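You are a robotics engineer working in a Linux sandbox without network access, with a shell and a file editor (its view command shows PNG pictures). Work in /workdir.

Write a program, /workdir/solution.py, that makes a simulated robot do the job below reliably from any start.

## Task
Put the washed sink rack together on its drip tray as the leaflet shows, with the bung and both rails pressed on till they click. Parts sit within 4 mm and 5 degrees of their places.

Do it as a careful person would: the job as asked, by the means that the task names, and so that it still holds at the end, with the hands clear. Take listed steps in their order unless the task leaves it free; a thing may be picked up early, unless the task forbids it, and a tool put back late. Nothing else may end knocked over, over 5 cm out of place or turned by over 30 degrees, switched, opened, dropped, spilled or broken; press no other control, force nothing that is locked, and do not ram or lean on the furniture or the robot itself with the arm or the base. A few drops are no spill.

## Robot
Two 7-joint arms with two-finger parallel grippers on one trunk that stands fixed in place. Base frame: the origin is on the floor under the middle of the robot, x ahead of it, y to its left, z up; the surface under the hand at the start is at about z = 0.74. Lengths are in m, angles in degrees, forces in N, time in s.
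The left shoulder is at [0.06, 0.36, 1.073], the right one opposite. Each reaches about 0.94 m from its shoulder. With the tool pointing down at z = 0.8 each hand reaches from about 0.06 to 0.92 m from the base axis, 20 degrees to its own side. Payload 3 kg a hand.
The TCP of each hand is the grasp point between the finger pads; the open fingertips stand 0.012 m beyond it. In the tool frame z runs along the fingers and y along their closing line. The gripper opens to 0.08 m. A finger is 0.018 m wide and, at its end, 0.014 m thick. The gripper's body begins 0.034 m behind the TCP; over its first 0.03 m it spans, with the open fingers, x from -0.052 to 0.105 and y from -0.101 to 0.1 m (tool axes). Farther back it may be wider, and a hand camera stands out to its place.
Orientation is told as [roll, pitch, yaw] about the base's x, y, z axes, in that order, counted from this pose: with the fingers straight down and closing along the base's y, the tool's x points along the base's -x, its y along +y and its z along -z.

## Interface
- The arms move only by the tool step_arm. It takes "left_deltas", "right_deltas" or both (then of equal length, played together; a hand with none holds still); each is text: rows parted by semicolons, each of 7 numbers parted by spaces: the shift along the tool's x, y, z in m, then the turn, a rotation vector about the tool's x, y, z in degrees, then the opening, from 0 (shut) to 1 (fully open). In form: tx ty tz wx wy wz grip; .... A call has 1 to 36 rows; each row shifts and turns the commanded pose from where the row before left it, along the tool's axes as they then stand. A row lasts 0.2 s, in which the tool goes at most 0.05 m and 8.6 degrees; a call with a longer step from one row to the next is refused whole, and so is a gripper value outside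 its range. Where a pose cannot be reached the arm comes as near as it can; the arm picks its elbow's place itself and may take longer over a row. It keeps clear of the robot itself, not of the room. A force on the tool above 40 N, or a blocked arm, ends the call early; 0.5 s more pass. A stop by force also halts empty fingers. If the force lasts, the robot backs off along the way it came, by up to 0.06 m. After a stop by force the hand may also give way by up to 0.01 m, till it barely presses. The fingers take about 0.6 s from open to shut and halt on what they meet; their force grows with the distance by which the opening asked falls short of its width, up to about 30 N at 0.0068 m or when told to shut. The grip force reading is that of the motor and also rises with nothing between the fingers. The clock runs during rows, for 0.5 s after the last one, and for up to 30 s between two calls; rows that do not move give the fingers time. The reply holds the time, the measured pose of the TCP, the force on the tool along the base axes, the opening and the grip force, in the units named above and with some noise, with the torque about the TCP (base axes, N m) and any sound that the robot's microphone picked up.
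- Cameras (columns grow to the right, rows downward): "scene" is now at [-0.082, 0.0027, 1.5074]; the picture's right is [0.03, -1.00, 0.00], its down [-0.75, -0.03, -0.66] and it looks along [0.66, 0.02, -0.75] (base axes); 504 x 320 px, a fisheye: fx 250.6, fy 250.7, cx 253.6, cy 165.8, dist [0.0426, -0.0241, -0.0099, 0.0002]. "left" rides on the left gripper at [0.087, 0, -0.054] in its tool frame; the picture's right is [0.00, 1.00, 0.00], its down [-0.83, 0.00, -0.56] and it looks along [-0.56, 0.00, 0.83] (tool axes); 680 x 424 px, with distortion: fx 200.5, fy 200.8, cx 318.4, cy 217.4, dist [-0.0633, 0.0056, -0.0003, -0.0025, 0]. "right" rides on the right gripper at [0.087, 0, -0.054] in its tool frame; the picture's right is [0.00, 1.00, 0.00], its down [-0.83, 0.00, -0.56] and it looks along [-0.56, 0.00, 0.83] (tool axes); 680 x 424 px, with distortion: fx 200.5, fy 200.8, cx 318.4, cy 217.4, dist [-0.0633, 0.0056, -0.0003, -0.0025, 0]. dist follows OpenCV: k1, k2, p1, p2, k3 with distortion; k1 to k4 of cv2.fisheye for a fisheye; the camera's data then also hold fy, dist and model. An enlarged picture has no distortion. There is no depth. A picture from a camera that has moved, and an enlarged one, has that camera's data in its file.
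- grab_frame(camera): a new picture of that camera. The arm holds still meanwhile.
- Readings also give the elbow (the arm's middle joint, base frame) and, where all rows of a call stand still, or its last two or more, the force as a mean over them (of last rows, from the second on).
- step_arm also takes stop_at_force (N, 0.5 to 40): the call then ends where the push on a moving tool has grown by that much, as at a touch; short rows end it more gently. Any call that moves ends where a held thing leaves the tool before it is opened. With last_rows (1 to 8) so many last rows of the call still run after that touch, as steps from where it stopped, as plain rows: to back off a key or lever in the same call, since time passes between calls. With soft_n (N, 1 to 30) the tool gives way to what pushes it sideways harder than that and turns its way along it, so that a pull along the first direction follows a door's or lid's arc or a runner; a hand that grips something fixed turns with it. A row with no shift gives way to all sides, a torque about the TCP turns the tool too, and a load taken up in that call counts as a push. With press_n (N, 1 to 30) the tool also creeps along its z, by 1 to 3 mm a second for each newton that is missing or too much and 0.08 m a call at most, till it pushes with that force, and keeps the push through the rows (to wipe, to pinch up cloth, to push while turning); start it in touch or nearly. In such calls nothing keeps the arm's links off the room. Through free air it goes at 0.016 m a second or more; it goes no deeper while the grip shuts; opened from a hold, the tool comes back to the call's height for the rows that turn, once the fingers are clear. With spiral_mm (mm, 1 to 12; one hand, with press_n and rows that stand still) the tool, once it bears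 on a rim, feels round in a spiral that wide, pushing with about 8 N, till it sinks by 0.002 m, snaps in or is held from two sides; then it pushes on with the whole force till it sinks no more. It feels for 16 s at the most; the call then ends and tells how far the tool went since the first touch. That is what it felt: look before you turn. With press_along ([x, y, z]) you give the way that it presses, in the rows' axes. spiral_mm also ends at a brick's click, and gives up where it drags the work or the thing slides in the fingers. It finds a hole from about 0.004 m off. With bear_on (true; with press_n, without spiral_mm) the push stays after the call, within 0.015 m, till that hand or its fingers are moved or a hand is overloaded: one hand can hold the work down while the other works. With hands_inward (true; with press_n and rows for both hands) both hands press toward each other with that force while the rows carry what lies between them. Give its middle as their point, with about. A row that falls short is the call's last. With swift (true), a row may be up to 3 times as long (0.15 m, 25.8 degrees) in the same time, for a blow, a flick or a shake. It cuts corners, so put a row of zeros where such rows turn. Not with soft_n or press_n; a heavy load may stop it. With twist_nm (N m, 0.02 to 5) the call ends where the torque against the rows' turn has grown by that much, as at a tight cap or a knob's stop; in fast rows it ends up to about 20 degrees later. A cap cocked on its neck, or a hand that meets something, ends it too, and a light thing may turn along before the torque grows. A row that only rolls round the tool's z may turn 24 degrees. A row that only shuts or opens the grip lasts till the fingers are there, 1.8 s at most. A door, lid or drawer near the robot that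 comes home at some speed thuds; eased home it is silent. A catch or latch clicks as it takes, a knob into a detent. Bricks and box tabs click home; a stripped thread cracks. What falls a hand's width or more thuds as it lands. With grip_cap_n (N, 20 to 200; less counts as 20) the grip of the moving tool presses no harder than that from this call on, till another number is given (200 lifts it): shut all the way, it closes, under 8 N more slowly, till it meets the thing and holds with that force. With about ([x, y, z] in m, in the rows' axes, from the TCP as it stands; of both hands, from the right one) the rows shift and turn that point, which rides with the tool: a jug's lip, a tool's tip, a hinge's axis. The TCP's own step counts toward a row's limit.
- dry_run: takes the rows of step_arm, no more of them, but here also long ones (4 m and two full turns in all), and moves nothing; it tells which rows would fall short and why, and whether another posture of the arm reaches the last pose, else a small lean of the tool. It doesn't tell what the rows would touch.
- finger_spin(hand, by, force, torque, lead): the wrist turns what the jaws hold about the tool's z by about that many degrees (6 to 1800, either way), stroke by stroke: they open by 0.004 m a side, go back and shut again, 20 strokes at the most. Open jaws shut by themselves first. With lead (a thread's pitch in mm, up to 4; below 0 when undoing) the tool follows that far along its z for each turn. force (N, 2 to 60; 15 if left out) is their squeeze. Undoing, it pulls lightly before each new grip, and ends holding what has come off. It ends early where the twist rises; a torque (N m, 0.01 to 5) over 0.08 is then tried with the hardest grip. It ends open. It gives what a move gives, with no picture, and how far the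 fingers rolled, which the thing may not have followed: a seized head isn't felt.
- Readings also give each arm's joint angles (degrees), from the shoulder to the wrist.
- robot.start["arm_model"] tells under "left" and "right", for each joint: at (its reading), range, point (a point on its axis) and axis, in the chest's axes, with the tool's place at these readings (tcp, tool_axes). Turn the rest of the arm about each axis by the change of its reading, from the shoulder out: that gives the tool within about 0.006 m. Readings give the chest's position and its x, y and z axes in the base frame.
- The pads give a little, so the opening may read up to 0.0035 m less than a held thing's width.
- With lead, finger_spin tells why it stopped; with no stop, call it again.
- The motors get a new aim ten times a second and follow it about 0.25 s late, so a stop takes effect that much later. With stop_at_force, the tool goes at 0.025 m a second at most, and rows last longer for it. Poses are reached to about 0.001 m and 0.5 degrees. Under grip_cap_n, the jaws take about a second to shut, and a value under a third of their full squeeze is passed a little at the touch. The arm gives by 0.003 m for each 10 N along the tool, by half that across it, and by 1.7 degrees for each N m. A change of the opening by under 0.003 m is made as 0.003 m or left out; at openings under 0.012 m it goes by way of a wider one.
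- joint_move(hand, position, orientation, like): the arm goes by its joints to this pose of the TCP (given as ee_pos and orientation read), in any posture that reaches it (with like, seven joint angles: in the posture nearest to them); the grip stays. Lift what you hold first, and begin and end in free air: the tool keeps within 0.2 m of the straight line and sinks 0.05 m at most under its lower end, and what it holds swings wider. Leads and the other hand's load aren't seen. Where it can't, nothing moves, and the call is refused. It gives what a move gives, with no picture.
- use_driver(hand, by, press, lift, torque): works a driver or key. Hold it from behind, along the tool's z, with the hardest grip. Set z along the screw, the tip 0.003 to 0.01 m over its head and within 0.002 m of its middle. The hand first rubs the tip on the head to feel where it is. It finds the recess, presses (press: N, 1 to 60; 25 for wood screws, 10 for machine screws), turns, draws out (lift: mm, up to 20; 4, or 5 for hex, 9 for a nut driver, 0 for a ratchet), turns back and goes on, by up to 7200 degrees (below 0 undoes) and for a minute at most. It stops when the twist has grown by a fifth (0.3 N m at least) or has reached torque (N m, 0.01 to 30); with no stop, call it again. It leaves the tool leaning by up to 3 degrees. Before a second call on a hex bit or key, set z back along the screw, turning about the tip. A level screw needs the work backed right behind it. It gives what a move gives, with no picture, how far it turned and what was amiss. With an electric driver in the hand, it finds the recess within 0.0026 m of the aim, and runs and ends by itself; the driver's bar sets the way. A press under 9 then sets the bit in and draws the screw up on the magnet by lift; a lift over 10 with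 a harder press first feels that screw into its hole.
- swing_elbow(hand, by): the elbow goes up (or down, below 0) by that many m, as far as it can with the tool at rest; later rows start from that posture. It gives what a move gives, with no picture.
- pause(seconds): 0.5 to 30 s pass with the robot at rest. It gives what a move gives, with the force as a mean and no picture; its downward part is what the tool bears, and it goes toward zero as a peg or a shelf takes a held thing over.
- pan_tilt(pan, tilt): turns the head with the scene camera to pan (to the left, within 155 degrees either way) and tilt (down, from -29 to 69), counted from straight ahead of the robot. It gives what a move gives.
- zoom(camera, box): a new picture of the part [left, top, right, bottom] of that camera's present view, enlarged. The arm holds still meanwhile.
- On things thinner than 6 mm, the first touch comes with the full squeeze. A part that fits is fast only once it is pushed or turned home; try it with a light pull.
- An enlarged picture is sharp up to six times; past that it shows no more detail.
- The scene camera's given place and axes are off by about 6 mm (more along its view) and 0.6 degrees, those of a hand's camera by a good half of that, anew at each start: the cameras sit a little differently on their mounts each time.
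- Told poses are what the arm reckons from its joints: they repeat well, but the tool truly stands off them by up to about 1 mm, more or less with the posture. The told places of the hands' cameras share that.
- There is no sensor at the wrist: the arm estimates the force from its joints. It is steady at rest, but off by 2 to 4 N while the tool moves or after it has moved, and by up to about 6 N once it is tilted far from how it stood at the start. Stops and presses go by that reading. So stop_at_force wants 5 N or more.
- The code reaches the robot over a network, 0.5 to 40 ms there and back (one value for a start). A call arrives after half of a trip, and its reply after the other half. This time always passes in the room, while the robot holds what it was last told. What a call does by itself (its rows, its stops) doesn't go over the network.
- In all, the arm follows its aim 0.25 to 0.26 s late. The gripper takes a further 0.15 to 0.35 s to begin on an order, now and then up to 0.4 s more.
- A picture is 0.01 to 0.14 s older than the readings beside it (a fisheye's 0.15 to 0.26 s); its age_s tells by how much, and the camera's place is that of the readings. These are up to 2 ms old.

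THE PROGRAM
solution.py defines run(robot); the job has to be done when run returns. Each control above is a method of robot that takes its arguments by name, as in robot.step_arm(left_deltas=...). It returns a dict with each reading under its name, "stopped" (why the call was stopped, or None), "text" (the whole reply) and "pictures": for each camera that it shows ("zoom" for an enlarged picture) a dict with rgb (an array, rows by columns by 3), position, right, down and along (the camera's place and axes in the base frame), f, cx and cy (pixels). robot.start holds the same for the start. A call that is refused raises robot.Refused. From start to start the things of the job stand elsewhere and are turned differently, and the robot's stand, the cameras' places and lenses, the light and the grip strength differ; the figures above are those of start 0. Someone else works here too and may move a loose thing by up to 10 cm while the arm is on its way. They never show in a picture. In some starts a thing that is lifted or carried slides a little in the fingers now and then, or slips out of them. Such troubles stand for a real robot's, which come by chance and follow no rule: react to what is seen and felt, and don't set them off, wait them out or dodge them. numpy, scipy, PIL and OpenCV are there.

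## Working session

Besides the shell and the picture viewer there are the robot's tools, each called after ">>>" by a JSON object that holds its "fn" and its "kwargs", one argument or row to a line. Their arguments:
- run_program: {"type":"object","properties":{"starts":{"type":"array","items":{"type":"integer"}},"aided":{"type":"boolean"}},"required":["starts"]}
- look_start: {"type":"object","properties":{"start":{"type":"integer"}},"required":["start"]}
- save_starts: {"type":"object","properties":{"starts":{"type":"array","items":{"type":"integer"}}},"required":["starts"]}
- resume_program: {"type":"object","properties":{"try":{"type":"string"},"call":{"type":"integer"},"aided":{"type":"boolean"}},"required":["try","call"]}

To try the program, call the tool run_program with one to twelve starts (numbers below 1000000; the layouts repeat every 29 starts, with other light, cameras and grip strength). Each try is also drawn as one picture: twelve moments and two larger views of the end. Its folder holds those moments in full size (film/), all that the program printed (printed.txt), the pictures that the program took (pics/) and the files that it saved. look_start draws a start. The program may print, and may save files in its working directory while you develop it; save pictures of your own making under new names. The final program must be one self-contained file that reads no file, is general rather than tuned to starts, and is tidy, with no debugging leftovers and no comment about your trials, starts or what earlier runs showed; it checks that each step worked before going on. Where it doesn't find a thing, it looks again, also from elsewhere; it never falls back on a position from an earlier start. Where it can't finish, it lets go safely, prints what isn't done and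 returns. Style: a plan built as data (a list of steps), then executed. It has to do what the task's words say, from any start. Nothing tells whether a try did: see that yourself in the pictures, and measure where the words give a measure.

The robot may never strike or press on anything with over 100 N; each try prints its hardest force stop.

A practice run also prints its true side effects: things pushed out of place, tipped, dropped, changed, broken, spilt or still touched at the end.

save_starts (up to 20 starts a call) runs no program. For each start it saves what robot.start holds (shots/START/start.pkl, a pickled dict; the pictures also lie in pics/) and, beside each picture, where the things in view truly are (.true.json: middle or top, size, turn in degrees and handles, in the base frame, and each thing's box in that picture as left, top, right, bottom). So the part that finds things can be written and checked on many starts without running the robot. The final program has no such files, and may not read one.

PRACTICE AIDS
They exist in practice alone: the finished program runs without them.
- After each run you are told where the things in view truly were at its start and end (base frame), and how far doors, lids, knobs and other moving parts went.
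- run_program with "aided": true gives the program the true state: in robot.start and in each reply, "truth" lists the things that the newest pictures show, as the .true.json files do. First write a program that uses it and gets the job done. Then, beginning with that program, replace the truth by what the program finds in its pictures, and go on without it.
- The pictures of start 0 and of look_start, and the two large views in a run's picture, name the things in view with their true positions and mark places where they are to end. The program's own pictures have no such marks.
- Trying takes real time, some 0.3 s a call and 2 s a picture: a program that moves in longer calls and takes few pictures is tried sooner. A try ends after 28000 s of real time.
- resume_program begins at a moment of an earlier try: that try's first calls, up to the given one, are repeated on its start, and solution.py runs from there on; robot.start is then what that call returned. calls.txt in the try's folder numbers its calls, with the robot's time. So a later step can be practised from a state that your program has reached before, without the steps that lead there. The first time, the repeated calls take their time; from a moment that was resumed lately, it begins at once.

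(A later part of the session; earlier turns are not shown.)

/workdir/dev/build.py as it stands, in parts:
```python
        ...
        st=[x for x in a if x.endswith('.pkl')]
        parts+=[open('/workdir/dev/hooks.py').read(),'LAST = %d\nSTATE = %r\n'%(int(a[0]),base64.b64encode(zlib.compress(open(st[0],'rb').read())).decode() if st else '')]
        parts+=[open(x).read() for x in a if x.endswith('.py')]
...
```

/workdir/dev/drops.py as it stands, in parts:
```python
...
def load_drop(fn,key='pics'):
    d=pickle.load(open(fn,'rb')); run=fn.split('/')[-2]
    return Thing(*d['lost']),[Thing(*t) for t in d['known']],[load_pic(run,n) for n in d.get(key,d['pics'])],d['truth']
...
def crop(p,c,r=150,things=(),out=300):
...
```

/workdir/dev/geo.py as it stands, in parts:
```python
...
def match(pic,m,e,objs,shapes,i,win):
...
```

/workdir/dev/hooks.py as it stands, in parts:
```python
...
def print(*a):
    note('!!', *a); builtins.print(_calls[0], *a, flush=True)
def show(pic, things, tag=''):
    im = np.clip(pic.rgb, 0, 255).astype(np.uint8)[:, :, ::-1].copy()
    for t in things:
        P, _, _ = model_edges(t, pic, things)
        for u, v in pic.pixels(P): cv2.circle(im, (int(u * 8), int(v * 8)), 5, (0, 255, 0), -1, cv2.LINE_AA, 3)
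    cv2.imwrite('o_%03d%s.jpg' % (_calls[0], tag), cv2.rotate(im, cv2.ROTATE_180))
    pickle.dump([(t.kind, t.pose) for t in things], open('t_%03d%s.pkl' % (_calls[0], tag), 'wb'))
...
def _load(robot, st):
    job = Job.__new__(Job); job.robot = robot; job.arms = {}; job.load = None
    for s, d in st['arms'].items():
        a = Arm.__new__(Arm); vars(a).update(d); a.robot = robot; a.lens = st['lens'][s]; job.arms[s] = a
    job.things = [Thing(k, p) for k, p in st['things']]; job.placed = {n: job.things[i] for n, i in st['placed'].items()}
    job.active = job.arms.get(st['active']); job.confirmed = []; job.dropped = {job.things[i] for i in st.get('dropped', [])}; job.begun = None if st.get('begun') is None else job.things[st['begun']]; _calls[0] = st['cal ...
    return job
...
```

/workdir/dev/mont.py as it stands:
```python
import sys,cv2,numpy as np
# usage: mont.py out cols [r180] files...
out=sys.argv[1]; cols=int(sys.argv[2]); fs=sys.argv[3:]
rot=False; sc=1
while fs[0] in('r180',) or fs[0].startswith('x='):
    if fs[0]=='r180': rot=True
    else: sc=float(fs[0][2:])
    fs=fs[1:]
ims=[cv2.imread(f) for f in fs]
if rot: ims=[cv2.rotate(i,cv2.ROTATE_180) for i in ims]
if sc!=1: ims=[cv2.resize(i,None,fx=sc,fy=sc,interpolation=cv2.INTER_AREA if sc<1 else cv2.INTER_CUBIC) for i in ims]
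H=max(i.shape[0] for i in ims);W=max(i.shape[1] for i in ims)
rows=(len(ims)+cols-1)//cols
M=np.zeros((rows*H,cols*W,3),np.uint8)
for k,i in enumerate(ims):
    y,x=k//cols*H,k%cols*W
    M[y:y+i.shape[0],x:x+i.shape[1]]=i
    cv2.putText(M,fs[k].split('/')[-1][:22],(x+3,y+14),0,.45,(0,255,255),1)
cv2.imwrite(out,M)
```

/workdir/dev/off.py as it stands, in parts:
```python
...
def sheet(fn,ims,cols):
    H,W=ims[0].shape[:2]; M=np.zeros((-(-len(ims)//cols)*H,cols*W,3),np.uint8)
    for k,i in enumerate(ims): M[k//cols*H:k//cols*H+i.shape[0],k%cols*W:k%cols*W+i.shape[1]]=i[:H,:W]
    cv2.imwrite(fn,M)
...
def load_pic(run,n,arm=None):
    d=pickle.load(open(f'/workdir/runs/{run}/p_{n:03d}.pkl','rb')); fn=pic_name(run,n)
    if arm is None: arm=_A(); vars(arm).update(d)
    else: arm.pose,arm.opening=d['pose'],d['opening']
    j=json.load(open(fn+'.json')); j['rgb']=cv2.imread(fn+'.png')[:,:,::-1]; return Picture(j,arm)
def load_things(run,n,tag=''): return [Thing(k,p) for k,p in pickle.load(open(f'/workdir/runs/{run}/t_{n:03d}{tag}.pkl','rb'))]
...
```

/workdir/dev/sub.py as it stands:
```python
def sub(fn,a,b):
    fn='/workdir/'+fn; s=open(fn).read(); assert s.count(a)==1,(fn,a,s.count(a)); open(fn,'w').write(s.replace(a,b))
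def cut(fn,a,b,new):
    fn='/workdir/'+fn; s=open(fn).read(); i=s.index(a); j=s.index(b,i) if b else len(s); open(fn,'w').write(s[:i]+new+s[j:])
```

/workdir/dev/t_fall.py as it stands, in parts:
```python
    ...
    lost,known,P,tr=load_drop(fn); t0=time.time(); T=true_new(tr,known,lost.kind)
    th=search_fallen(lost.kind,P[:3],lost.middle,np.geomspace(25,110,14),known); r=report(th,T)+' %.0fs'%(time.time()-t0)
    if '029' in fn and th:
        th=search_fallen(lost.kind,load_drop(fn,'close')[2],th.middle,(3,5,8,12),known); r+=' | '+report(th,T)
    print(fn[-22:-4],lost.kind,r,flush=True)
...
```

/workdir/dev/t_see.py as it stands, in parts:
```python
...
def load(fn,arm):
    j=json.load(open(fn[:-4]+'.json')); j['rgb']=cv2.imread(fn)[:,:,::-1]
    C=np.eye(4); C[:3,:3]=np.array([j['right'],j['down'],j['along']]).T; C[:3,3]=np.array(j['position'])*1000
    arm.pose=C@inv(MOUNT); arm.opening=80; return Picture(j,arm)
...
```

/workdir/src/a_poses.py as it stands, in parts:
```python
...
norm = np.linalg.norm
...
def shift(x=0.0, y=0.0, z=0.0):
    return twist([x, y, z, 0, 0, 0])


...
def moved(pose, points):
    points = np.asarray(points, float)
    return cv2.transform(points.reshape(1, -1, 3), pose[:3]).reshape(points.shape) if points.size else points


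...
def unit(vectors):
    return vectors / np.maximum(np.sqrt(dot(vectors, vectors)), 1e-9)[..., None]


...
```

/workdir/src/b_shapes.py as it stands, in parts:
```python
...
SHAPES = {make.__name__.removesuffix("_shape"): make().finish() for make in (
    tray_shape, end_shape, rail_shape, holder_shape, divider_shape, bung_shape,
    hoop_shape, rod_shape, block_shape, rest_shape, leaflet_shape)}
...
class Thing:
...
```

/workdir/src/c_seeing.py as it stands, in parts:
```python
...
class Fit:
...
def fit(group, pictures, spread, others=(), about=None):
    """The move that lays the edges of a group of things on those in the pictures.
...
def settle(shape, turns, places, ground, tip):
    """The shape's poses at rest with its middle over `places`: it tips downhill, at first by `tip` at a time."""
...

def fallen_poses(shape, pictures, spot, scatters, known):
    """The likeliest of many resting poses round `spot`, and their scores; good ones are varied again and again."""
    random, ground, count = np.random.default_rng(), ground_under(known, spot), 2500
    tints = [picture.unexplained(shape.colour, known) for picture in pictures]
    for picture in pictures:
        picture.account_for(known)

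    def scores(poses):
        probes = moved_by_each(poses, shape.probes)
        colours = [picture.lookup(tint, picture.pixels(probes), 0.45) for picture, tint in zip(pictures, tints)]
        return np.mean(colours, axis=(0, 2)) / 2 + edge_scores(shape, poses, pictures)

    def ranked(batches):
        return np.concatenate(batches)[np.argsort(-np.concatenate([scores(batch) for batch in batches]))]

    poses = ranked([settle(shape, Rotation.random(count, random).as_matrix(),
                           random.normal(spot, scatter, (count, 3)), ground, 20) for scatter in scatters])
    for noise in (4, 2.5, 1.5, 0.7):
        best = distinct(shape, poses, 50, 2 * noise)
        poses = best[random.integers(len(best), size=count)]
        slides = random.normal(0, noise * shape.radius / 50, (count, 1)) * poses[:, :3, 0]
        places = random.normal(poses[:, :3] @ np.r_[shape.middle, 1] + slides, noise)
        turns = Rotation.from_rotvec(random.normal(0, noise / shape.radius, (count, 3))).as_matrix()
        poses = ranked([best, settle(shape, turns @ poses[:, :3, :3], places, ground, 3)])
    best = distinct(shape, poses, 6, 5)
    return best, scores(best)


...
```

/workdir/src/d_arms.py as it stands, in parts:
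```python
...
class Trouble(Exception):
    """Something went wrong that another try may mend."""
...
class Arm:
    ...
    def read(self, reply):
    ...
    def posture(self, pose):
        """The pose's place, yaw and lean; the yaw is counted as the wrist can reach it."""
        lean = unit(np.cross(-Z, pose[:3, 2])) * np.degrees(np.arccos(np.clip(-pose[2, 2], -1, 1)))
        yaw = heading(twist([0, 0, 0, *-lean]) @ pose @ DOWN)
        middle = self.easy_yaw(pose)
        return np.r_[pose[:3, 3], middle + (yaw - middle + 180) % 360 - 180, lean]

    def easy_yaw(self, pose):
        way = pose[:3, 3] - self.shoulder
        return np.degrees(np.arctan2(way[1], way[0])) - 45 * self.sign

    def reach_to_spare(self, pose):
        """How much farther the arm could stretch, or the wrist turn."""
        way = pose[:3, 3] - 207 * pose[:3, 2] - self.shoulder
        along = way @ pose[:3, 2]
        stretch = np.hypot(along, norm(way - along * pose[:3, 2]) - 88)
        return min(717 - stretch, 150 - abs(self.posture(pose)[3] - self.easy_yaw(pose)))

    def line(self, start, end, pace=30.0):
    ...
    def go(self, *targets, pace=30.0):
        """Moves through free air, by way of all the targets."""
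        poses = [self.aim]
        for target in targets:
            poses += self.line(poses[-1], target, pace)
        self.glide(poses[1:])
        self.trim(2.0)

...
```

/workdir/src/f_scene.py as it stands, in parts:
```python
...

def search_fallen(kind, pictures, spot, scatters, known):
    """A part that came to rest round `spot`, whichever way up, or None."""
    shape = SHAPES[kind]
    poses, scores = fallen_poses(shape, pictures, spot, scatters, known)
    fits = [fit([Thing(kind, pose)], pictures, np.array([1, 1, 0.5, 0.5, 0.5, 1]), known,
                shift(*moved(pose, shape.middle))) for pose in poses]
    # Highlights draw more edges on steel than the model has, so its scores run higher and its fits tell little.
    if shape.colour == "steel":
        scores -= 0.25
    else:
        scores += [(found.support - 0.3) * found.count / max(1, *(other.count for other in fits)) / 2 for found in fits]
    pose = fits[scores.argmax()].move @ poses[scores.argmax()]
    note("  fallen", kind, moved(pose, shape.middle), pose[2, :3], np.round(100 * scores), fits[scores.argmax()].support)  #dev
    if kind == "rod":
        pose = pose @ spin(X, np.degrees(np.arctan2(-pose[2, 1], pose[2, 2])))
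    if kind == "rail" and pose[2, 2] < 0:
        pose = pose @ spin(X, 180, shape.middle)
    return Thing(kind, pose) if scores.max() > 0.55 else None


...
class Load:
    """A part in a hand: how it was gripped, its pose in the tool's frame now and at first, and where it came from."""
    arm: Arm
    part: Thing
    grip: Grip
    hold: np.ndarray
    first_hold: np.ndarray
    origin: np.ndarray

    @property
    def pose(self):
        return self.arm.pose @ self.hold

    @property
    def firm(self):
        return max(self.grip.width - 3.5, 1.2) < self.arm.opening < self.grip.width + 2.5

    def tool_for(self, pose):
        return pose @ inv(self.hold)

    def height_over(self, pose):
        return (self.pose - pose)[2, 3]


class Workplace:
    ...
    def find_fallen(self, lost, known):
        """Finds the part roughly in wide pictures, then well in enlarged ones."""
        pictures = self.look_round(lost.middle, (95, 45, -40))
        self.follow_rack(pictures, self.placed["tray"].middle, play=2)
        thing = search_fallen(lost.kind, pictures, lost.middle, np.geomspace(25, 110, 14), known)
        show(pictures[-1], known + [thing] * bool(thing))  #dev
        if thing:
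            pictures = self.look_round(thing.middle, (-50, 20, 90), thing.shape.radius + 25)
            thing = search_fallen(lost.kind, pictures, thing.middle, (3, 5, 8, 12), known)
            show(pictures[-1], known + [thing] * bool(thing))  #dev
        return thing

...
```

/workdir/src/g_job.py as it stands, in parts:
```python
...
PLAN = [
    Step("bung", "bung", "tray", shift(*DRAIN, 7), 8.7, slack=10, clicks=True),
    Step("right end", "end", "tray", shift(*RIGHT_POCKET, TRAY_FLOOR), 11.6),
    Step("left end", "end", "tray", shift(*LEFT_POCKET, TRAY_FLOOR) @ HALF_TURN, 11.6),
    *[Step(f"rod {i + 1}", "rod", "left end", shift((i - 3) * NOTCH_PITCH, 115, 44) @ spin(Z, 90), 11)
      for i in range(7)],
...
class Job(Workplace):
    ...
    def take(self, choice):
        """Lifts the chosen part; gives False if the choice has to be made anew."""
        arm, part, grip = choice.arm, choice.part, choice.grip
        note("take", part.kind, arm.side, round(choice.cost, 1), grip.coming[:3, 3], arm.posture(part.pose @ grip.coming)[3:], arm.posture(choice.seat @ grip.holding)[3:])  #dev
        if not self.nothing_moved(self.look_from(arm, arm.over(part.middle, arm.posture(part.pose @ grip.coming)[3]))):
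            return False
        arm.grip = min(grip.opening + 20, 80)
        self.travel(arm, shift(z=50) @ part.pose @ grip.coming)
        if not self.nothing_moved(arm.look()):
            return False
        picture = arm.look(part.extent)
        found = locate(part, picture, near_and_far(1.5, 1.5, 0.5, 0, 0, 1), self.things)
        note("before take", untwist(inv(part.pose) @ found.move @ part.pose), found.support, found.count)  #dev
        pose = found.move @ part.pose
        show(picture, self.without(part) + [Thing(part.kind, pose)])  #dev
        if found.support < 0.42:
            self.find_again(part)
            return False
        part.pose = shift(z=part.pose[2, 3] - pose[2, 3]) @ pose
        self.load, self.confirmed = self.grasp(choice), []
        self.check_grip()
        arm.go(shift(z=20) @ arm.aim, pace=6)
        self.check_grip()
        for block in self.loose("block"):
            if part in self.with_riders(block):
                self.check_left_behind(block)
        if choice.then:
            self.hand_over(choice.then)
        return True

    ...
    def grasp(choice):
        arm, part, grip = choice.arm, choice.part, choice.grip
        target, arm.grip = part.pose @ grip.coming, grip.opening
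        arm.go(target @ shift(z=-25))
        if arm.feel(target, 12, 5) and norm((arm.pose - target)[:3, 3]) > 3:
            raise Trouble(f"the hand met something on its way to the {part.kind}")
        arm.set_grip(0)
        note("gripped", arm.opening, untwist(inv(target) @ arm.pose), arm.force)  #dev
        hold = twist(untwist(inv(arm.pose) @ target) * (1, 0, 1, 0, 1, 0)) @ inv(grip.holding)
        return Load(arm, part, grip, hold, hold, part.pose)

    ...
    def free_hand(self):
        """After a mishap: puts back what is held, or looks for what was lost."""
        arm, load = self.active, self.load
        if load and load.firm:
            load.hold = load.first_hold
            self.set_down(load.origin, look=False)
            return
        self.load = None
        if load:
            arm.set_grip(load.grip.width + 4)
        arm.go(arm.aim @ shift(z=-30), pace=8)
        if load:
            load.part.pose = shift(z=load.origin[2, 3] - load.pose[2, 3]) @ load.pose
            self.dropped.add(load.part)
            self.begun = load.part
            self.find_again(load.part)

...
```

```bash
cd /workdir && ls runs/033_start0/pics | wc -l; ls runs/033_start0/pics | tail -30 | tr '\n' ' '; cat dev/drops.py dev/base.py; sed -n '128,139p' runs/033_start0/calls.txt | cut -c1-150
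```

```text
216
354_zoom.json 354_zoom.png 356_zoom.json 356_zoom.png 360_zoom.json 360_zoom.png 362_zoom.json 362_zoom.png 363_zoom.json 363_zoom.png 379_zoom.json 379_zoom.png 383_zoom.json 383_zoom.png 385_zoom.json 385_zoom.png 388_zoom.json 388_zoom.png 390_zoom.json 390_zoom.png 394_zoom.json 394_zoom.png 399_zoom.json 399_zoom.png 402_zoom.json 402_zoom.png 404_zoom.json 404_zoom.png 405_zoom.json 405_zoom.png exec(open('/workdir/dev/off.py').read())
def load_drop(fn,key='pics'):
    d=pickle.load(open(fn,'rb')); run=fn.split('/')[-2]
    return Thing(*d['lost']),[Thing(*t) for t in d['known']],[load_pic(run,n) for n in d.get(key,d['pics'])],d['truth']
ALL=sorted(glob.glob('/workdir/runs/02[89]_*/drop_*.pkl'))
def crop(p,c,r=150,things=(),out=300):
    px=p.pixels(np.array(c)); s=p.focus/norm(p.camera[:3,3]-c)*r; k=out/2/s
    M=np.array([[k,0,out/2-k*px[0]],[0,k,out/2-k*px[1]]])
    a=cv2.warpAffine(np.clip(p.rgb[:,:,::-1],0,255).astype(np.uint8),M,(out,out),flags=cv2.INTER_AREA)
    for t,others in things:
        P,_,_=model_edges(t,p,others)
        for u,v in p.pixels(P)*k+M[:,2]: cv2.circle(a,(int(u*8),int(v*8)),4,(0,255,0),-1,cv2.LINE_AA,3)
    return cv2.rotate(a,cv2.ROTATE_180)
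import numpy as np, cv2, pickle
from scipy.spatial.transform import Rotation as Rot
R0=np.diag([-1.,1,-1])
def ori(r=0,p=0,y=0): return Rot.from_euler('xyz',[r,p,y],degrees=True).as_matrix()@R0
class Bot:
    def __init__(s,robot):
        s.r=robot; s.last=dict(robot.start); s.grip={'left':1.,'right':1.}; s.n=0
    def upd(s,r):
        s.last.update(r); return r
    def pose(s,h):
        return np.array(s.last[h+'_ee_pos']),ori(*s.last[h+'_orientation'])
    def rows(s,p,R,p1,R1,g,step=.04,ang=7.5):
        rv=Rot.from_matrix(R.T@R1).as_rotvec()
        n=int(max(1,np.ceil(np.linalg.norm(p1-p)/step),np.ceil(np.degrees(np.linalg.norm(rv))/ang)))
        out=[]
        for i in range(n):
            Ri=R@Rot.from_rotvec(rv*i/n).as_matrix()
            out.append(list(Ri.T@(p1-p)/n)+list(np.degrees(rv)/n)+[g])
        return out
    def go(s,h,p1,R1=None,g=None,step=.04,**kw):
        p,R=s.pose(h)
        if R1 is None: R1=R
        if g is not None: s.grip[h]=g
        rows=s.rows(p,R,np.array(p1,float),R1,s.grip[h],step)
        for i in range(0,len(rows),36):
            t=';'.join(' '.join('%.5f'%v for v in r) for r in rows[i:i+36])
            r=s.upd(s.r.step_arm(**{h+'_deltas':t},**kw))
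        print('go',h,np.round(p1,4),'->',r[h+'_ee_pos'],r[h+'_orientation'],r[h+'_force'],r[h+'_opening'],r['stopped'],list(r['pictures']),r['t'])
        return r
    def zoom_at(s,h,P,mag):
        pic=s.r.grab_frame(camera=h)['pictures'][h] if False else None
        p,R=s.pose(h)
        c=p+R@np.array([.087,0,-.054])
        A=R@np.array([[0,1,0],[-.8266,0,-.5629],[-.5629,0,.8266]]).T
        q=A.T@(np.array(P)-c); x=q[:2]/q[2]; r2=x@x
        x=x*(1-.0633*r2+.0056*r2*r2)
        u,v=318.4+200.5*x[0],217.4+200.8*x[1]
        w,hh=340/mag,212/mag
        u=np.clip(u,w,680-w);v=np.clip(v,hh,424-hh)
        r=s.r.zoom(camera=h,box=[int(u-w),int(v-hh),int(u+w),int(v+hh)])
        return r['pictures']['zoom']
    def view(s,h,P,d,roll=0,pitch=0,yaw=0,mags=(2,),off=(0,0)):
        R=ori(roll,pitch,yaw)
        al=R@np.array([-.5629,0,.8266])
        c=np.array(P)-al*d
        p=c-R@np.array([.087,0,-.054])
        s.go(h,p,R)
        for m in mags: s.zoom_at(h,P,m)
128 350.9 s step_arm
129 352.2 s step_arm
130 353.7 s step_arm
131 355.3 s step_arm
132 357.4 s step_arm
133 365.0 s step_arm
134 365.0 s zoom
135 368.4 s step_arm
136 368.4 s zoom
137 372.8 s step_arm
138 372.8 s zoom
139 386.5 s step_arm
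```

View /workdir/runs/033_start0/o_138.jpg

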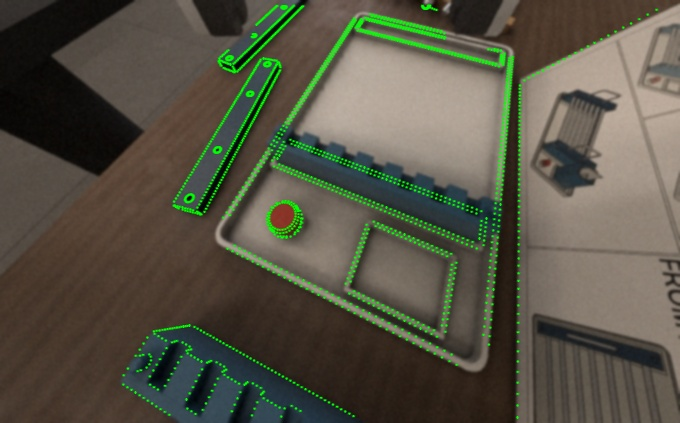

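```bash
cd /workdir && for f in runs/0[012]*/notes.txt; do case $f in runs/028*|runs/029*) continue;; esac; grep -H -B3 '!!.*\(not in the fingers\|does not lie\)' $f | grep -v sees | cut -c1-150 | head -8; done | head -70; grep -il 'left the tool\|slip' runs/0[012]*/replies.txt | head -20
```

```text
runs/022_start5/notes.txt-360 SPIRAL
runs/022_start5/notes.txt-361 STOPPED stopped in row 2 (right hand): the held thing left the tool; the commanded pose is now the measured one
runs/022_start5/notes.txt-362 down [-5.5  2.8 -0.7] [-0.5  0.4  1.5]
runs/022_start5/notes.txt:362 !! left hoop: the hoop is not in the fingers
runs/024_start5/notes.txt-496 down [ 1.2 -0.1  9.6] [-0.9  0.   0.5]
runs/024_start5/notes.txt-497 down [ 1.2 -0.1  9.4] [-2.4  0.9  2. ]
runs/024_start5/notes.txt-498 in hand [-0.2 -0.2 -0.   0.1  0.  -0.1] 0.35 64
runs/024_start5/notes.txt:498 !! left hoop: the hoop does not lie in the fingers as it should
runs/020_start3/replies.txt
runs/022_start3/replies.txt
runs/022_start5/replies.txt
runs/024_start13/replies.txt
runs/027_start41/replies.txt
runs/029_start16/replies.txt
```

```bash
cd /workdir && for r in 020_start3 022_start3 024_start13 027_start41 029_start16; do echo == $r; n=$(grep -n 'left the tool' runs/$r/notes.txt | head -1 | cut -d: -f1); [ -n "$n" ] && sed -n "$((n-4)),$((n+8))p" runs/$r/notes.txt | grep -v 'sees\|offer' | cut -c1-140; done; grep -h 'thud' runs/0[012]*/notes.txt -H | grep -v '^runs/02[89]' | head -20; grep -H SAGGED runs/02[0-7]*/notes.txt | head
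```

```text
== 020_start3
143 before take [ 0.   0.5 -0.1  0.   0.   0.2] 0.73 171
146 gripped 9.0 [ 0.5  0.  -0.3 -0.  -0.1 -0.1] [-0.6  0.2  2.4]
147 STOPPED stopped in row 6 (left hand): the held thing left the tool; the commanded pose is now the measured one
147 !! rod 4: the left arm was stopped: stopped in row 6 (left hand): the held thing left the tool; the commanded pose is now the measured o
149 LOST rod [781.  421.8 759. ]
153 again rod [-0.3 -0.2 -0.4 -0.   0.2 -0.2] 0.5 0.94 344
153 search rod [780.8 416.4 745. ] 84 0.83 0.49 165
153 !! rod 4: no hand can get at the rod
154 !! rod 4: no hand can get at the rod
155 !! rod 4: no hand can get at the rod
156 !! rod 4: no hand can get at the rod
== 022_start3
109 before take [ 0.2  0.8 -0.   0.   0.   0.2] 0.62 171
112 gripped 8.8 [-0.  -0.6  0.7 -0.   0.2  0.1] [-0.6  0.2  2.1]
114 STOPPED stopped in row 7 (left hand): the held thing left the tool; the commanded pose is now the measured one
114 !! rod 1: the left arm was stopped: stopped in row 7 (left hand): the held thing left the tool; the commanded pose is now the measured o
116 LOST rod [704.5 399.8 759. ]
== 024_start13
73 before take [ 0.6 -0.1  0.5  0.   0.   0.1] 0.87 260
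76 gripped 23.6 [ 1.8 -0.1 -0.7  0.2 -0.1 -0.2] [-0.6  0.5  1.7]
78 STOPPED stopped in row 36 (left hand): the held thing left the tool; the commanded pose is now the measured one
78 !! left end: the left arm was stopped: stopped in row 36 (left hand): the held thing left the tool; the commanded pose is now the measure
80 LOST end [777.8 220.5 740. ]
== 027_start41
50 before take [ 0.2  0.   0.   0.  -0.  -0.1] 0.64 251
53 gripped 49.8 [-0.  -0.1 -1.3  0.1 -0.2  0.2] [ 1.4 -0.1  1.7]
55 STOPPED stopped in row 13 (right hand): the held thing left the tool; the commanded pose is now the measured one
55 !! right end: the right arm was stopped: stopped in row 13 (right hand): the held thing left the tool; the commanded pose is now the meas
57 LOST holder [ 649.1 -429.9  740. ]
== 029_start16
52 before take [-0.4 -0.   0.4  0.  -0.  -0. ] 0.9 254
55 gripped 23.8 [-0.9 -1.  -0.3  0.1  0.2 -0. ] [-2.2  1.8  0.9]
57 STOPPED stopped in row 6 (right hand): the held thing left the tool; the commanded pose is now the measured one
57 !! right end: the right arm was stopped: stopped in row 6 (right hand): the held thing left the tool; the commanded pose is now the measu
59 LOST end [766.1 -86.9 740. ]
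runs/024_start5/notes.txt:171 SAGGED 17.35
runs/024_start5/notes.txt:296 SAGGED 14.57
runs/024_start5/notes.txt:317 SAGGED 2.59
```

```bash
cd /workdir && cat dev/off.py; ls runs/033_start0/*.pkl | tr '\n' ' ' | sed 's/runs.033_start0.//g' | cut -c1-900; python3 - <<'E'
import re,glob,numpy as np,collections
D=collections.defaultdict(list)
for f in sorted(glob.glob('/workdir/runs/02[4-7]_*/notes.txt')):
    kind=None
    for l in open(f):
        m=re.match(r'\d+ take (\w+)',l)
        if m: kind=m[1]
        m=re.match(r'\d+ (in hand|before take|after) \[.*\] ([\d.]+) (\d+)',l)
        if m: D[kind,m[1]].append(float(m[2]))
for k,v in sorted(D.items()): print(k,len(v),np.sort(v)[:4],np.median(v))
E
```

```text
import sys,glob,json,time,pickle
sys.path.insert(0,"/workdir/dev"); from build import source; exec(source(True))
np.set_printoptions(precision=2,suppress=True,linewidth=170)
def truth(s):
    T={}
    for c in ('scene','right','left'):
        for t in json.load(open(f'/workdir/shots/{s}/pics/000_{c}.true.json'))['things']: T[(t['name'],tuple(t['centre']))]=t
    K={'rack end':'end','rack rod':'rod','plate hoop':'hoop','chopstick holder':'holder','cross divider':'divider','drain bung':'bung','clamp rail':'rail'}
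    return [Thing(K[t['name']],shift(t['centre'][0]*1000,t['centre'][1]*1000,{'rack rod':759,'plate hoop':744}.get(t['name'],740))@spin(Z,t['yaw']+90*(-1 if t['name']=='rack rod' else 1))) for t in T.values()]
def survey_data(run):
    s=int(run.split('start')[1])
    class R: start=pickle.load(open(f'/workdir/shots/{s}/start.pkl','rb'))
    arms={h:Arm(R,h) for h in('left','right')}; pics={h:[] for h in arms}
    for (h,p0,p1),fn in zip(pickle.load(open(f'/workdir/runs/{run}/log.pkl','rb')),sorted(glob.glob(f'/workdir/runs/{run}/pics/*zoom.png'))):
        j=json.load(open(fn[:-4]+'.json')); j['rgb']=cv2.imread(fn)[:,:,::-1]; arms[h].pose=p0; pics[h].append(Picture(j,arms[h]))
    return s,arms,pics
def overlay(pic,things,scale=1):
    im=np.clip(pic.rgb,0,255).astype(np.uint8)[:,:,::-1].copy()
    if scale!=1: im=cv2.resize(im,None,fx=scale,fy=scale,interpolation=cv2.INTER_CUBIC)
    for t in things:
        P,_,_=model_edges(t,pic,things)
        for u,v in (pic.pixels(P)+.5)*scale-.5: cv2.circle(im,(int(u*8),int(v*8)),5,(0,255,0),-1,cv2.LINE_AA,3)
    return cv2.rotate(im,cv2.ROTATE_180)
def sheet(fn,ims,cols):
    H,W=ims[0].shape[:2]; M=np.zeros((-(-len(ims)//cols)*H,cols*W,3),np.uint8)
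    for k,i in enumerate(ims): M[k//cols*H:k//cols*H+i.shape[0],k%cols*W:k%cols*W+i.shape[1]]=i[:H,:W]
    cv2.imwrite(fn,M)
def note(*a): print(*a)
def show(*a): pass
_calls=[0]
class _A: pass
def pic_name(run,n):
    ps=sorted(int(f[-7:-4]) for f in glob.glob(f'/workdir/runs/{run}/p_*.pkl')); zs=sorted(glob.glob(f'/workdir/runs/{run}/pics/*_zoom.png'))
    return zs[-len(ps):][ps.index(n)][:-4]
def load_pic(run,n,arm=None):
    d=pickle.load(open(f'/workdir/runs/{run}/p_{n:03d}.pkl','rb')); fn=pic_name(run,n)
    if arm is None: arm=_A(); vars(arm).update(d)
    else: arm.pose,arm.opening=d['pose'],d['opening']
    j=json.load(open(fn+'.json')); j['rgb']=cv2.imread(fn+'.png')[:,:,::-1]; return Picture(j,arm)
def load_things(run,n,tag=''): return [Thing(k,p) for k,p in pickle.load(open(f'/workdir/runs/{run}/t_{n:03d}{tag}.pkl','rb'))]
def survey_of(run):
    if run.startswith('012'): return survey_data(run)
    s=int(run.split('start')[1]); ns=sorted(int(f[-7:-4]) for f in glob.glob(f'/workdir/runs/{run}/p_*.pkl'))[:10]
    arms={}; pics={'right':[],'left':[]}
    for n in ns:
        d=pickle.load(open(f'/workdir/runs/{run}/p_{n:03d}.pkl','rb')); h=d['side']
        if h not in arms: arms[h]=_A(); vars(arms[h]).update(d); arms[h].mount=d['told_mount']; arms[h].zoom=1.0
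        pics[h].append(load_pic(run,n,arms[h]))
    return s,arms,pics
p_003.pkl p_005.pkl p_007.pkl p_009.pkl p_011.pkl p_013.pkl p_016.pkl p_018.pkl p_020.pkl p_022.pkl p_025.pkl p_027.pkl p_028.pkl p_039.pkl p_041.pkl p_043.pkl p_045.pkl p_047.pkl p_049.pkl p_052.pkl p_054.pkl p_055.pkl p_061.pkl p_070.pkl p_082.pkl p_084.pkl p_086.pkl p_088.pkl p_090.pkl p_092.pkl p_094.pkl p_096.pkl p_098.pkl p_100.pkl p_101.pkl p_107.pkl p_117.pkl p_120.pkl p_122.pkl p_123.pkl p_134.pkl p_136.pkl p_138.pkl p_140.pkl p_142.pkl p_144.pkl p_146.pkl p_148.pkl p_150.pkl p_155.pkl p_157.pkl p_159.pkl p_161.pkl p_165.pkl p_167.pkl p_169.pkl p_171.pkl p_173.pkl p_175.pkl p_178.pkl p_180.pkl p_182.pkl p_184.pkl p_187.pkl p_189.pkl p_190.pkl p_196.pkl p_205.pkl p_207.pkl p_208.pkl p_214.pkl p_222.pkl p_229.pkl p_239.pkl p_244.pkl p_246.pkl p_248.pkl p_250.pkl p_253.pkl p_255.pkl p_256.pkl p_262.pkl p_269.pkl p_276.pkl p_283.pkl p_299.pkl p_302.pkl p_304.pkl p_307.pkl p_309.pkl 
('bung', 'after') 20 [0.78 0.81 0.82 0.82] 0.87
('bung', 'before take') 20 [0.82 0.82 0.83 0.83] 0.86
('bung', 'in hand') 20 [0.73 0.74 0.75 0.75] 0.81
('divider', 'after') 20 [0.56 0.57 0.57 0.58] 0.67
('divider', 'before take') 20 [0.64 0.67 0.69 0.7 ] 0.735
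('divider', 'in hand') 20 [0.56 0.59 0.66 0.67] 0.705
('end', 'after') 40 [0.79 0.82 0.85 0.86] 0.9
('end', 'before take') 59 [0.78 0.82 0.82 0.82] 0.89
('end', 'in hand') 58 [0.76 0.83 0.83 0.84] 0.9
('holder', 'after') 20 [0.67 0.73 0.75 0.76] 0.79
('holder', 'before take') 24 [0.57 0.59 0.61 0.61] 0.7
('holder', 'in hand') 23 [0.68 0.73 0.75 0.76] 0.79
('hoop', 'after') 60 [0.68 0.69 0.7  0.7 ] 0.83
('hoop', 'before take') 62 [0.63 0.66 0.67 0.71] 0.785
('hoop', 'in hand') 65 [0.35 0.44 0.48 0.49] 0.82
('rail', 'after') 40 [0.82 0.85 0.86 0.86] 0.91
('rail', 'before take') 40 [0.87 0.89 0.89 0.9 ] 0.92
('rail', 'in hand') 41 [0.76 0.78 0.82 0.82] 0.88
('rod', 'after') 140 [0.64 0.66 0.66 0.66] 0.74
('rod', 'before take') 143 [0.5  0.51 0.51 0.53] 0.68
('rod', 'in hand') 158 [0.47 0.53 0.56 0.58] 0.81
```

```bash
cd /workdir && python3 dev/mont.py /tmp/m.png 3 x=0.6 runs/033_start0/o_061.jpg runs/033_start0/o_070.jpg runs/033_start0/o_107.jpg
```

```text
(no output)
```

View /tmp/m.png

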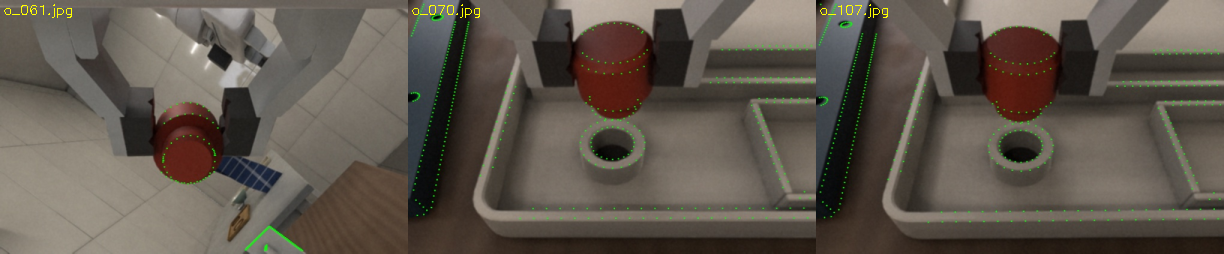

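```bash
cd /workdir && python3 - <<'E'
exec(open('/workdir/dev/sub.py').read())
sub('src/d_arms.py','''        """How much farther the arm could stretch, or the wrist turn."""
        way = pose[:3, 3] - 207 * pose[:3, 2] - self.shoulder
        along = way @ pose[:3, 2]
        stretch = np.hypot(along, norm(way - along * pose[:3, 2]) - 88)
        return min(717 - stretch, 150 - abs(self.posture(pose)[3] - self.easy_yaw(pose)))
''','''        """How much farther the arm could stretch, or the wrist turn or bend outward."""
        way = pose[:3, 3] - 207 * pose[:3, 2] - self.shoulder
        along, outward = way @ pose[:3, 2], unit(way[:2]) @ pose[:2, 2]
        stretch = np.hypot(along, norm(way - along * pose[:3, 2]) - 88)
        return min(717 - stretch, 150 - abs(self.posture(pose)[3] - self.easy_yaw(pose)), 300 * (0.8 - outward))
''')
sub('src/g_job.py','''        if found.support < 0.42:
            show(picture, self.things)  #dev
            raise Trouble(f"the {load.part.kind} does not lie''','''        if found.support < 0.36:
            show(picture, self.things)  #dev
            raise Trouble(f"the {load.part.kind} does not lie''')
sub('src/c_seeing.py','''def fallen_poses(shape, pictures, spot, scatters, known):
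    """The likeliest of many resting poses round `spot`, and their scores; good ones are varied again and again."""''','''def fallen_poses(shape, pictures, spot, scatters, known, hollows):
    """The likeliest of `hollows` and many resting poses round `spot`, and their scores; good ones are varied."""''')
sub('src/c_seeing.py','''    poses = ranked([settle(shape, Rotation.random(count, random).as_matrix(),
                           random.normal(spot, scatter, (count, 3)), ground, 20) for scatter in scatters])
''','''    poses = ranked([settle(shape, Rotation.random(count, random).as_matrix(),
                           random.normal(spot, scatter, (count, 3)), ground, 20) for scatter in scatters]
                   + [pose[None] for pose in hollows])
''')
sub('src/f_scene.py','''def search_fallen(kind, pictures, spot, scatters, known):
    """A part that came to rest round `spot`, whichever way up, or None."""
    shape = SHAPES[kind]
    poses, scores = fallen_poses(shape, pictures, spot, scatters, known)
''','''def search_fallen(kind, pictures, spot, scatters, known, hollows=()):
    """A part that came to rest round `spot`, whichever way up, or slid into one of the `hollows`; or None."""
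    shape = SHAPES[kind]
    poses, scores = fallen_poses(shape, pictures, spot, scatters, known, hollows)
''')
E
cat > /tmp/t1.py <<'E'
exec(open('/workdir/dev/drops.py').read())
run='033_start0'
known=load_things(run,138); P=[load_pic(run,n) for n in (134,136,138)]
tray=known[0]; seat=tray.pose@PLAN[1].place
for h in ([],[seat]):
    th=search_fallen('end',P,moved(seat,SHAPES['end'].middle),np.geomspace(25,110,14),known,h)
print(fit([Thing('end',seat)],P,np.array([1,1,3,2,2,1.]),known))
sheet('/tmp/m.png',[crop(p,moved(seat,SHAPES['end'].middle),130,[(Thing('end',seat),known)],400) for p in P],3)
E
python3 /tmp/t1.py
```

```text
  fallen end [777.39  20.65 774.85] [0.   0.15 0.99] [65. 60. 58. 52. 48. 54.] 0.43331792677148884
  fallen end [777.7   17.68 773.86] [ 0. -0.  1.] [79. 65. 63. 52. 52. 53.] 0.6880751190539326
Fit(move=array([[ 1.  ,  0.  , -0.  ,  2.91],
       [-0.  ,  1.  ,  0.01, -9.54],
       [ 0.  , -0.01,  1.  , -2.96],
       [ 0.  ,  0.  ,  0.  ,  1.  ]]), support=np.float64(0.6946363954475381), count=845)
```

View /tmp/m.png

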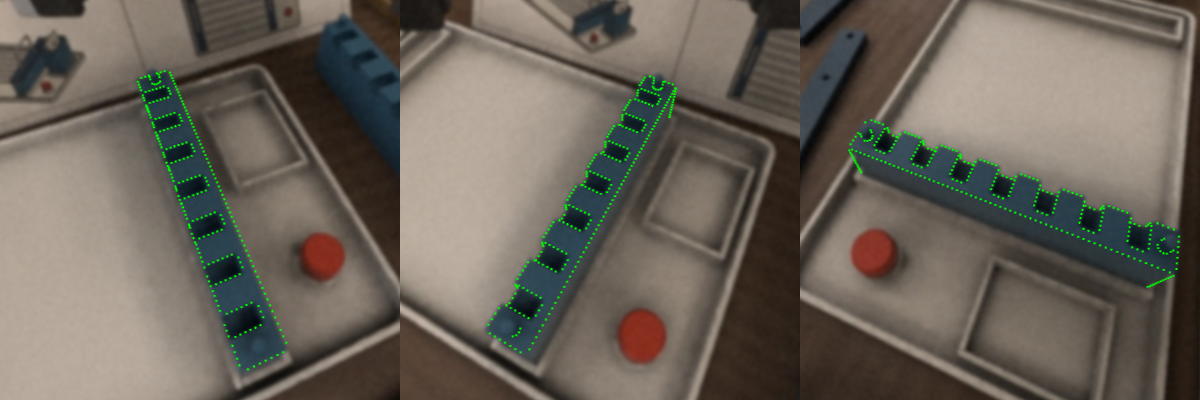

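```bash
cd /workdir && python3 - <<'E'
exec(open('/workdir/dev/sub.py').read())
sub('src/c_seeing.py','''def fallen_poses(shape, pictures, spot, scatters, known, hollows):
    """The likeliest of `hollows` and many resting poses round `spot`, and their scores; good ones are varied."""
''','''def fallen_poses(guess, pictures, scatters, known):
    """The likeliest of the guess and many resting poses round it, and their scores; good ones are varied on and on."""
    shape, spot = guess.shape, guess.middle
''')
sub('src/c_seeing.py','''    poses = ranked([settle(shape, Rotation.random(count, random).as_matrix(),
                           random.normal(spot, scatter, (count, 3)), ground, 20) for scatter in scatters]
                   + [pose[None] for pose in hollows])
''','''    batches = [settle(shape, Rotation.random(count, random).as_matrix(),
                      random.normal(spot, scatter, (count, 3)), ground, 20) for scatter in scatters]
    poses = ranked([guess.pose[None], *batches])
''')
sub('src/f_scene.py','''def search_fallen(kind, pictures, spot, scatters, known, hollows=()):
    """A part that came to rest round `spot`, whichever way up, or slid into one of the `hollows`; or None."""
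    shape = SHAPES[kind]
    poses, scores = fallen_poses(shape, pictures, spot, scatters, known, hollows)
''','''def search_fallen(guess, pictures, scatters, known):
    """A part that came to rest at or round the guessed pose, whichever way up, or None."""
    kind, shape = guess.kind, guess.shape
    poses, scores = fallen_poses(guess, pictures, scatters, known)
''')
sub('src/f_scene.py','''        scores -= 0.25
''','''        scores -= 0.35
''')
sub('src/f_scene.py','''if scores.max() > 0.55 else None''','''if scores.max() > 0.45 else None''')
sub('src/f_scene.py','''search_fallen(lost.kind, pictures, lost.middle, np.geomspace(25, 110, 14), known)''','''search_fallen(lost, pictures, np.geomspace(25, 110, 14), known)''')
sub('src/f_scene.py','''search_fallen(lost.kind, pictures, thing.middle, (3, 5, 8, 12), known)''','''search_fallen(thing, pictures, (3, 5, 8, 12), known)''')
sub('src/f_scene.py','''    """A part in a hand: how it was gripped, its pose in the tool's frame now and at first, and where it came from."""''','''    """A part in a hand: its grip, its pose in the tool's frame now and at first, where it came from and is to go."""''')
sub('src/f_scene.py','''    origin: np.ndarray

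''','''    origin: np.ndarray
    goal: np.ndarray

''')
sub('src/g_job.py','''hold, hold, part.pose)''','''hold, hold, part.pose, choice.seat)''')
sub('src/g_job.py','''            load.part.pose = shift(z=load.origin[2, 3] - load.pose[2, 3]) @ load.pose
''','''            below = shift(z=load.origin[2, 3] - load.pose[2, 3]) @ load.pose
            load.part.pose = load.goal if norm((load.goal - below)[:2, 3]) < 15 else below
''')
sub('dev/t_fall.py','''search_fallen(lost.kind,P[:3],lost.middle,np.geomspace(25,110,14),known)''','''search_fallen(lost,P[:3],np.geomspace(25,110,14),known)''')
sub('dev/t_fall.py','''search_fallen(lost.kind,load_drop(fn,'close')[2],th.middle,(3,5,8,12),known)''','''search_fallen(th,load_drop(fn,'close')[2],(3,5,8,12),known)''')
sub('dev/hooks.py','''vars(a).update(d); a.robot = robot;''','''vars(a).update(d); a.robot = robot; a.easy_joints = d.get('easy_joints', [0, -10, 0, 130, 0, 60, 0]); a.joints = d.get('joints', a.easy_joints);''')
E
grep -n 'STOPPED' runs/033_start0/notes.txt | cut -c1-250; tail -32 runs/033_start0/notes.txt | head -22 | cut -c1-160; cat dev/t_fallplan.py
```

```text
345   sees rail 0.25 [ 0. -0.  0.] 0.0 0 0.98
347   sees tray 0.25 [-0.4 -0.6 -0.1] 0.31 243 0.59
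347   sees end 1.0 [-1.2 -0.  -0. ] 0.84 256 1.0
347   sees block 1.0 [-0.7 -0.4 -0.3] 0.46 242 0.66
347 LOST tray [781.3 210.  740. ]
353 UNWOUND left [-6.1, -16.0, -8.5, 144.0, -3.0, 51.6, -12.3] [ 0.3 -0.2 -0.3  0.1  0.2  0.1]
355   offer tray [781.2 209.9 740.   -0.   -0.   -1.2] 0.55 0.68 1586
355   offer tray [781.2 209.9 740.   -0.   -0.   -1.2] 0.55 0.68 1586
355   offer tray [781.8 239.1 740.   -0.   -0.   -1.2] 0.34 0.82 1545
355   offer tray [781.8 239.1 740.   -0.   -0.   -1.2] 0.34 0.82 1545
355 take end right 4.3 [-23.6   0.   36.5] [  1.8   0.8 -24.    0. ] [ -1.2  -0.5 -24.    0. ]
358   sees end 1.0 [ 0.9  0.  -0. ] 0.79 260 1.0
358   sees divider 0.5 [ 0.4 -0.4  0. ] 0.75 105 1.0
358   sees block 1.0 [-0.4  0.3 -0.1] 0.6 354 0.87
358   sees rail 0.25 [-0.1  2.2 -0.5] 0.56 14 1.0
360   sees end 1.0 [-0.9  0.  -0. ] 0.84 256 1.0
360   sees block 1.0 [-0.2 -0.7 -0.3] 0.45 239 0.73
361 before take [-0.1 -0.1  0.  -0.  -0.  -0. ] 0.85 257
364 gripped 24.0 [-1.9 -0.4 -0.5 -0.  -0.2 -0. ] [ 0.8 -0.8  2.6]
366 !! right end: the right arm does not get where it should
366 !! Traceback (most recent call last):
  File "solution.py", line 2017, in run
exec(open('/workdir/dev/off.py').read())
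class R: start=pickle.load(open('/workdir/shots/0/start.pkl','rb'))
for fn in sorted(glob.glob('/tmp/fallen_*.pkl')):
    if sys.argv[1:] and not any(re.search(a,fn) for a in sys.argv[1:]): continue
    kind,pose,known=pickle.load(open(fn,'rb')); job=Job(R); part=Thing(kind,pose)
    job.things=[Thing(*k) for k in known]+[part]; tray=job.things[0]; job.placed={'tray':tray}
    job.dropped.add(part); i=int(fn[-6:-4]); step=PLAN[i]
    if step.kind!=kind: print(fn,'other kind'); continue
    virt={'tray':tray}
    for s in PLAN:
        virt[s.name]=Thing(s.kind,virt[s.base].pose@s.place)
        m=[t for t in job.things if t.kind==s.kind and t is not part and norm(t.middle-virt[s.name].middle)<6]
        if m: job.placed[s.name]=m[0]
    if step.base not in job.placed: job.placed[step.base]=virt[step.base]; job.things.append(virt[step.base])
    t0=time.time(); c=job.choose([part],job.seats(step)); un=job.without(*[t for t in job.loose(*MOVABLE) if t is not part])
    c2=job.choose([part],job.seats(step),un); c3=job.choose([part],job.stages(kind),un) if job.stages(kind) else None
    loc=moved(inv(tray.pose),part.middle)
    print(kind,fn[12:-4],'at',loc.round(),'up',pose[2,:3].round(1),'cost %.1f unhindered %.1f stage %s'%(c.cost,c2.cost,c3 and round(c3.cost,1)),c.arm and c.arm.side,c.then and (c.grip.width,c.grip.holding[:3,3].round(),round(c.then.cost,1),round(meeting(c.arm,c.grip,c.then.arm,c.then.grip)[1])),'%.1fs'%(time.time()-t0),flush=True)
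```

```bash
cd /workdir && awk '($1>=286 && $1<=290)||($1>=322 && $1<=326)||$1>=362' runs/033_start0/track.txt | cut -c1-170; grep -A1 '^36[56] ' runs/033_start0/replies.txt | cut -c1-700; grep -o 'force.\{0,30\}4[0-9].\{0,100\}' runs/033_start0/replies.txt | grep -i stop | head -3
```

```text
286 right [ -0.   -0.  -30.2] [-0.5  0.  29.9] [0.1 0.3 0.4] 24.0 [ 2.  -0.9  2.2] {'stop_at_force': 8} True
287 right [ -0.    0.  -29.9] [-0.5  0.1 29.8] [0.1 0.4 0.4] 24.0 [ 1.4 -1.3  3.1] {'stop_at_force': 11} True
288 right [0. 0. 9.] [-0.  -0.3 -0.7] [0.1 0.2 0.4] 24.0 [0.7 0.3 2.1] {} False
289 right [-7.3 30.1  8.9] [-0.   0.7  4.8] [ 0.3 -0.3  0.2] 24.0 [3.8 0.7 7.4] {} False
290 right [  14.4 -241.6  -22.9] [-1.  -0.7 -4.3] [-0.4  0.1 -0.2] 24.0 [0.7 1.  1. ] {} False
322 right [-11.2  -0.3 -27.2] [ 1.  -0.1  0.9] [ 0.1 -0.1 -0.1] 29.9 [ 0.5 -1.7  1.8] {} False
323 right [ 10.2   0.3 -22.8] [1.3 0.1 0.8] [ 0.1  0.  -0.2] 29.9 [1.  0.6 1. ] {'stop_at_force': 12} False
324 right [0. 0. 0.] [1.3 0.1 0.7] [ 0.1 -0.1 -0.1] 24.0 [0.6 0.9 1.3] {} False
325 right [ 0.  0. 20.] [ 1.  -0.4  1.3] [ 0.1  0.  -0.2] 24.0 [ 0.7 -0.7  0.1] {} False
326 right [ -2.7 263.1  17.3] [ 3.6  0.8 19.3] [ 0.3 -0.7 -0.2] 24.0 [-3.5 -8.1 26. ] {} False
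362 right [-11.1  -0.4 -27.2] [ 1.2 -0.5  1. ] [ 0.  -0.2  0. ] 29.9 [-0.1  0.5  1.3] {} False
363 right [ 10.2   0.3 -22.8] [ 1.5 -0.4  1.1] [ 0.1 -0.2  0. ] 29.9 [ 0.8 -1.   2.3] {'stop_at_force': 12} False
364 right [0. 0. 0.] [ 1.5 -0.4  1.2] [ 0.  -0.2  0. ] 24.0 [ 0.8 -0.8  2.6] {} False
365 right [ 0.  0. 20.] [1.1 0.  1.1] [ 0.1 -0.2  0. ] 24.0 [-0.3 -1.4  0.8] {} False
366 right [ -1.9 272.8  17.8] [ 3.1  0.2 19.4] [ 0.2 -0.6 -0.1] 24.0 [-5.  -7.1 26.5] {} False
365 step_arm {'right_deltas': '8 rows'}
   t: 901.7 left_ee_pos: [0.4797, 0.4696, 1.0204] left_orientation: [-0.2, 0.1, -0.1] left_force: [-0.5, 0.2, 1.7] left_mean force: [-0.51, 0.29, 1.77] left_moment: [-0.02, -0.15, -0.06] left_opening: 0.0801 left_grip_force: 0.2 left_joint angles: [-7.0, -16.0, -7.5, 143.9, -2.4, 52.1, -12.9] left_elbow: [0.0499, 0.3698, 1.399] right_ee_pos: [0.7605, -0.1424, 0.7976] right_orientation: [0.1, -24.2, 1.8] right_force: [-0.2, -1.6, 0.6] right_mean force: [-0.29, -1.43, 0.78] right_moment: [-0.03, 0.07, -0.01] right_opening: 0.024 right_grip_force: 30.2 right_joint angles: [28.5, 48.3, -11.7, 98.6, 2.3, 10.9, 18.4] right_elbow: [0.323, -0.236, 1.223] right joints allow a turn about the tool's z 
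366 step_arm {'right_deltas': '20 rows'}
   t: 906.3 left_ee_pos: [0.4791, 0.4693, 1.0209] left_orientation: [-0.2, 0.0, -0.1] left_force: [0.1, 0.1, 1.8] left_mean force: [0.11, 0.09, 1.82] left_moment: [0.04, -0.13, -0.02] left_opening: 0.0801 left_grip_force: 0.1 left_joint angles: [-7.0, -16.0, -7.5, 143.9, -2.4, 52.1, -12.9] left_elbow: [0.0499, 0.3698, 1.399] right_ee_pos: [0.7605, 0.1306, 0.8337] right_orientation: [0.2, -24.8, -1.4] right_force: [-4.3, -7.3, 26.6] right_mean force: [-4.98, -7.11, 26.48] right_moment: [-0.36, 0.2, -0.31] right_opening: 0.024 right_grip_force: 29.5 right_joint angles: [45.7, 72.0, -18.1, 46.8, 0.6, 43.7, 43.7] right_elbow: [0.3052, -0.1459, 1.096] right joints allow a turn about the tool's z 
```

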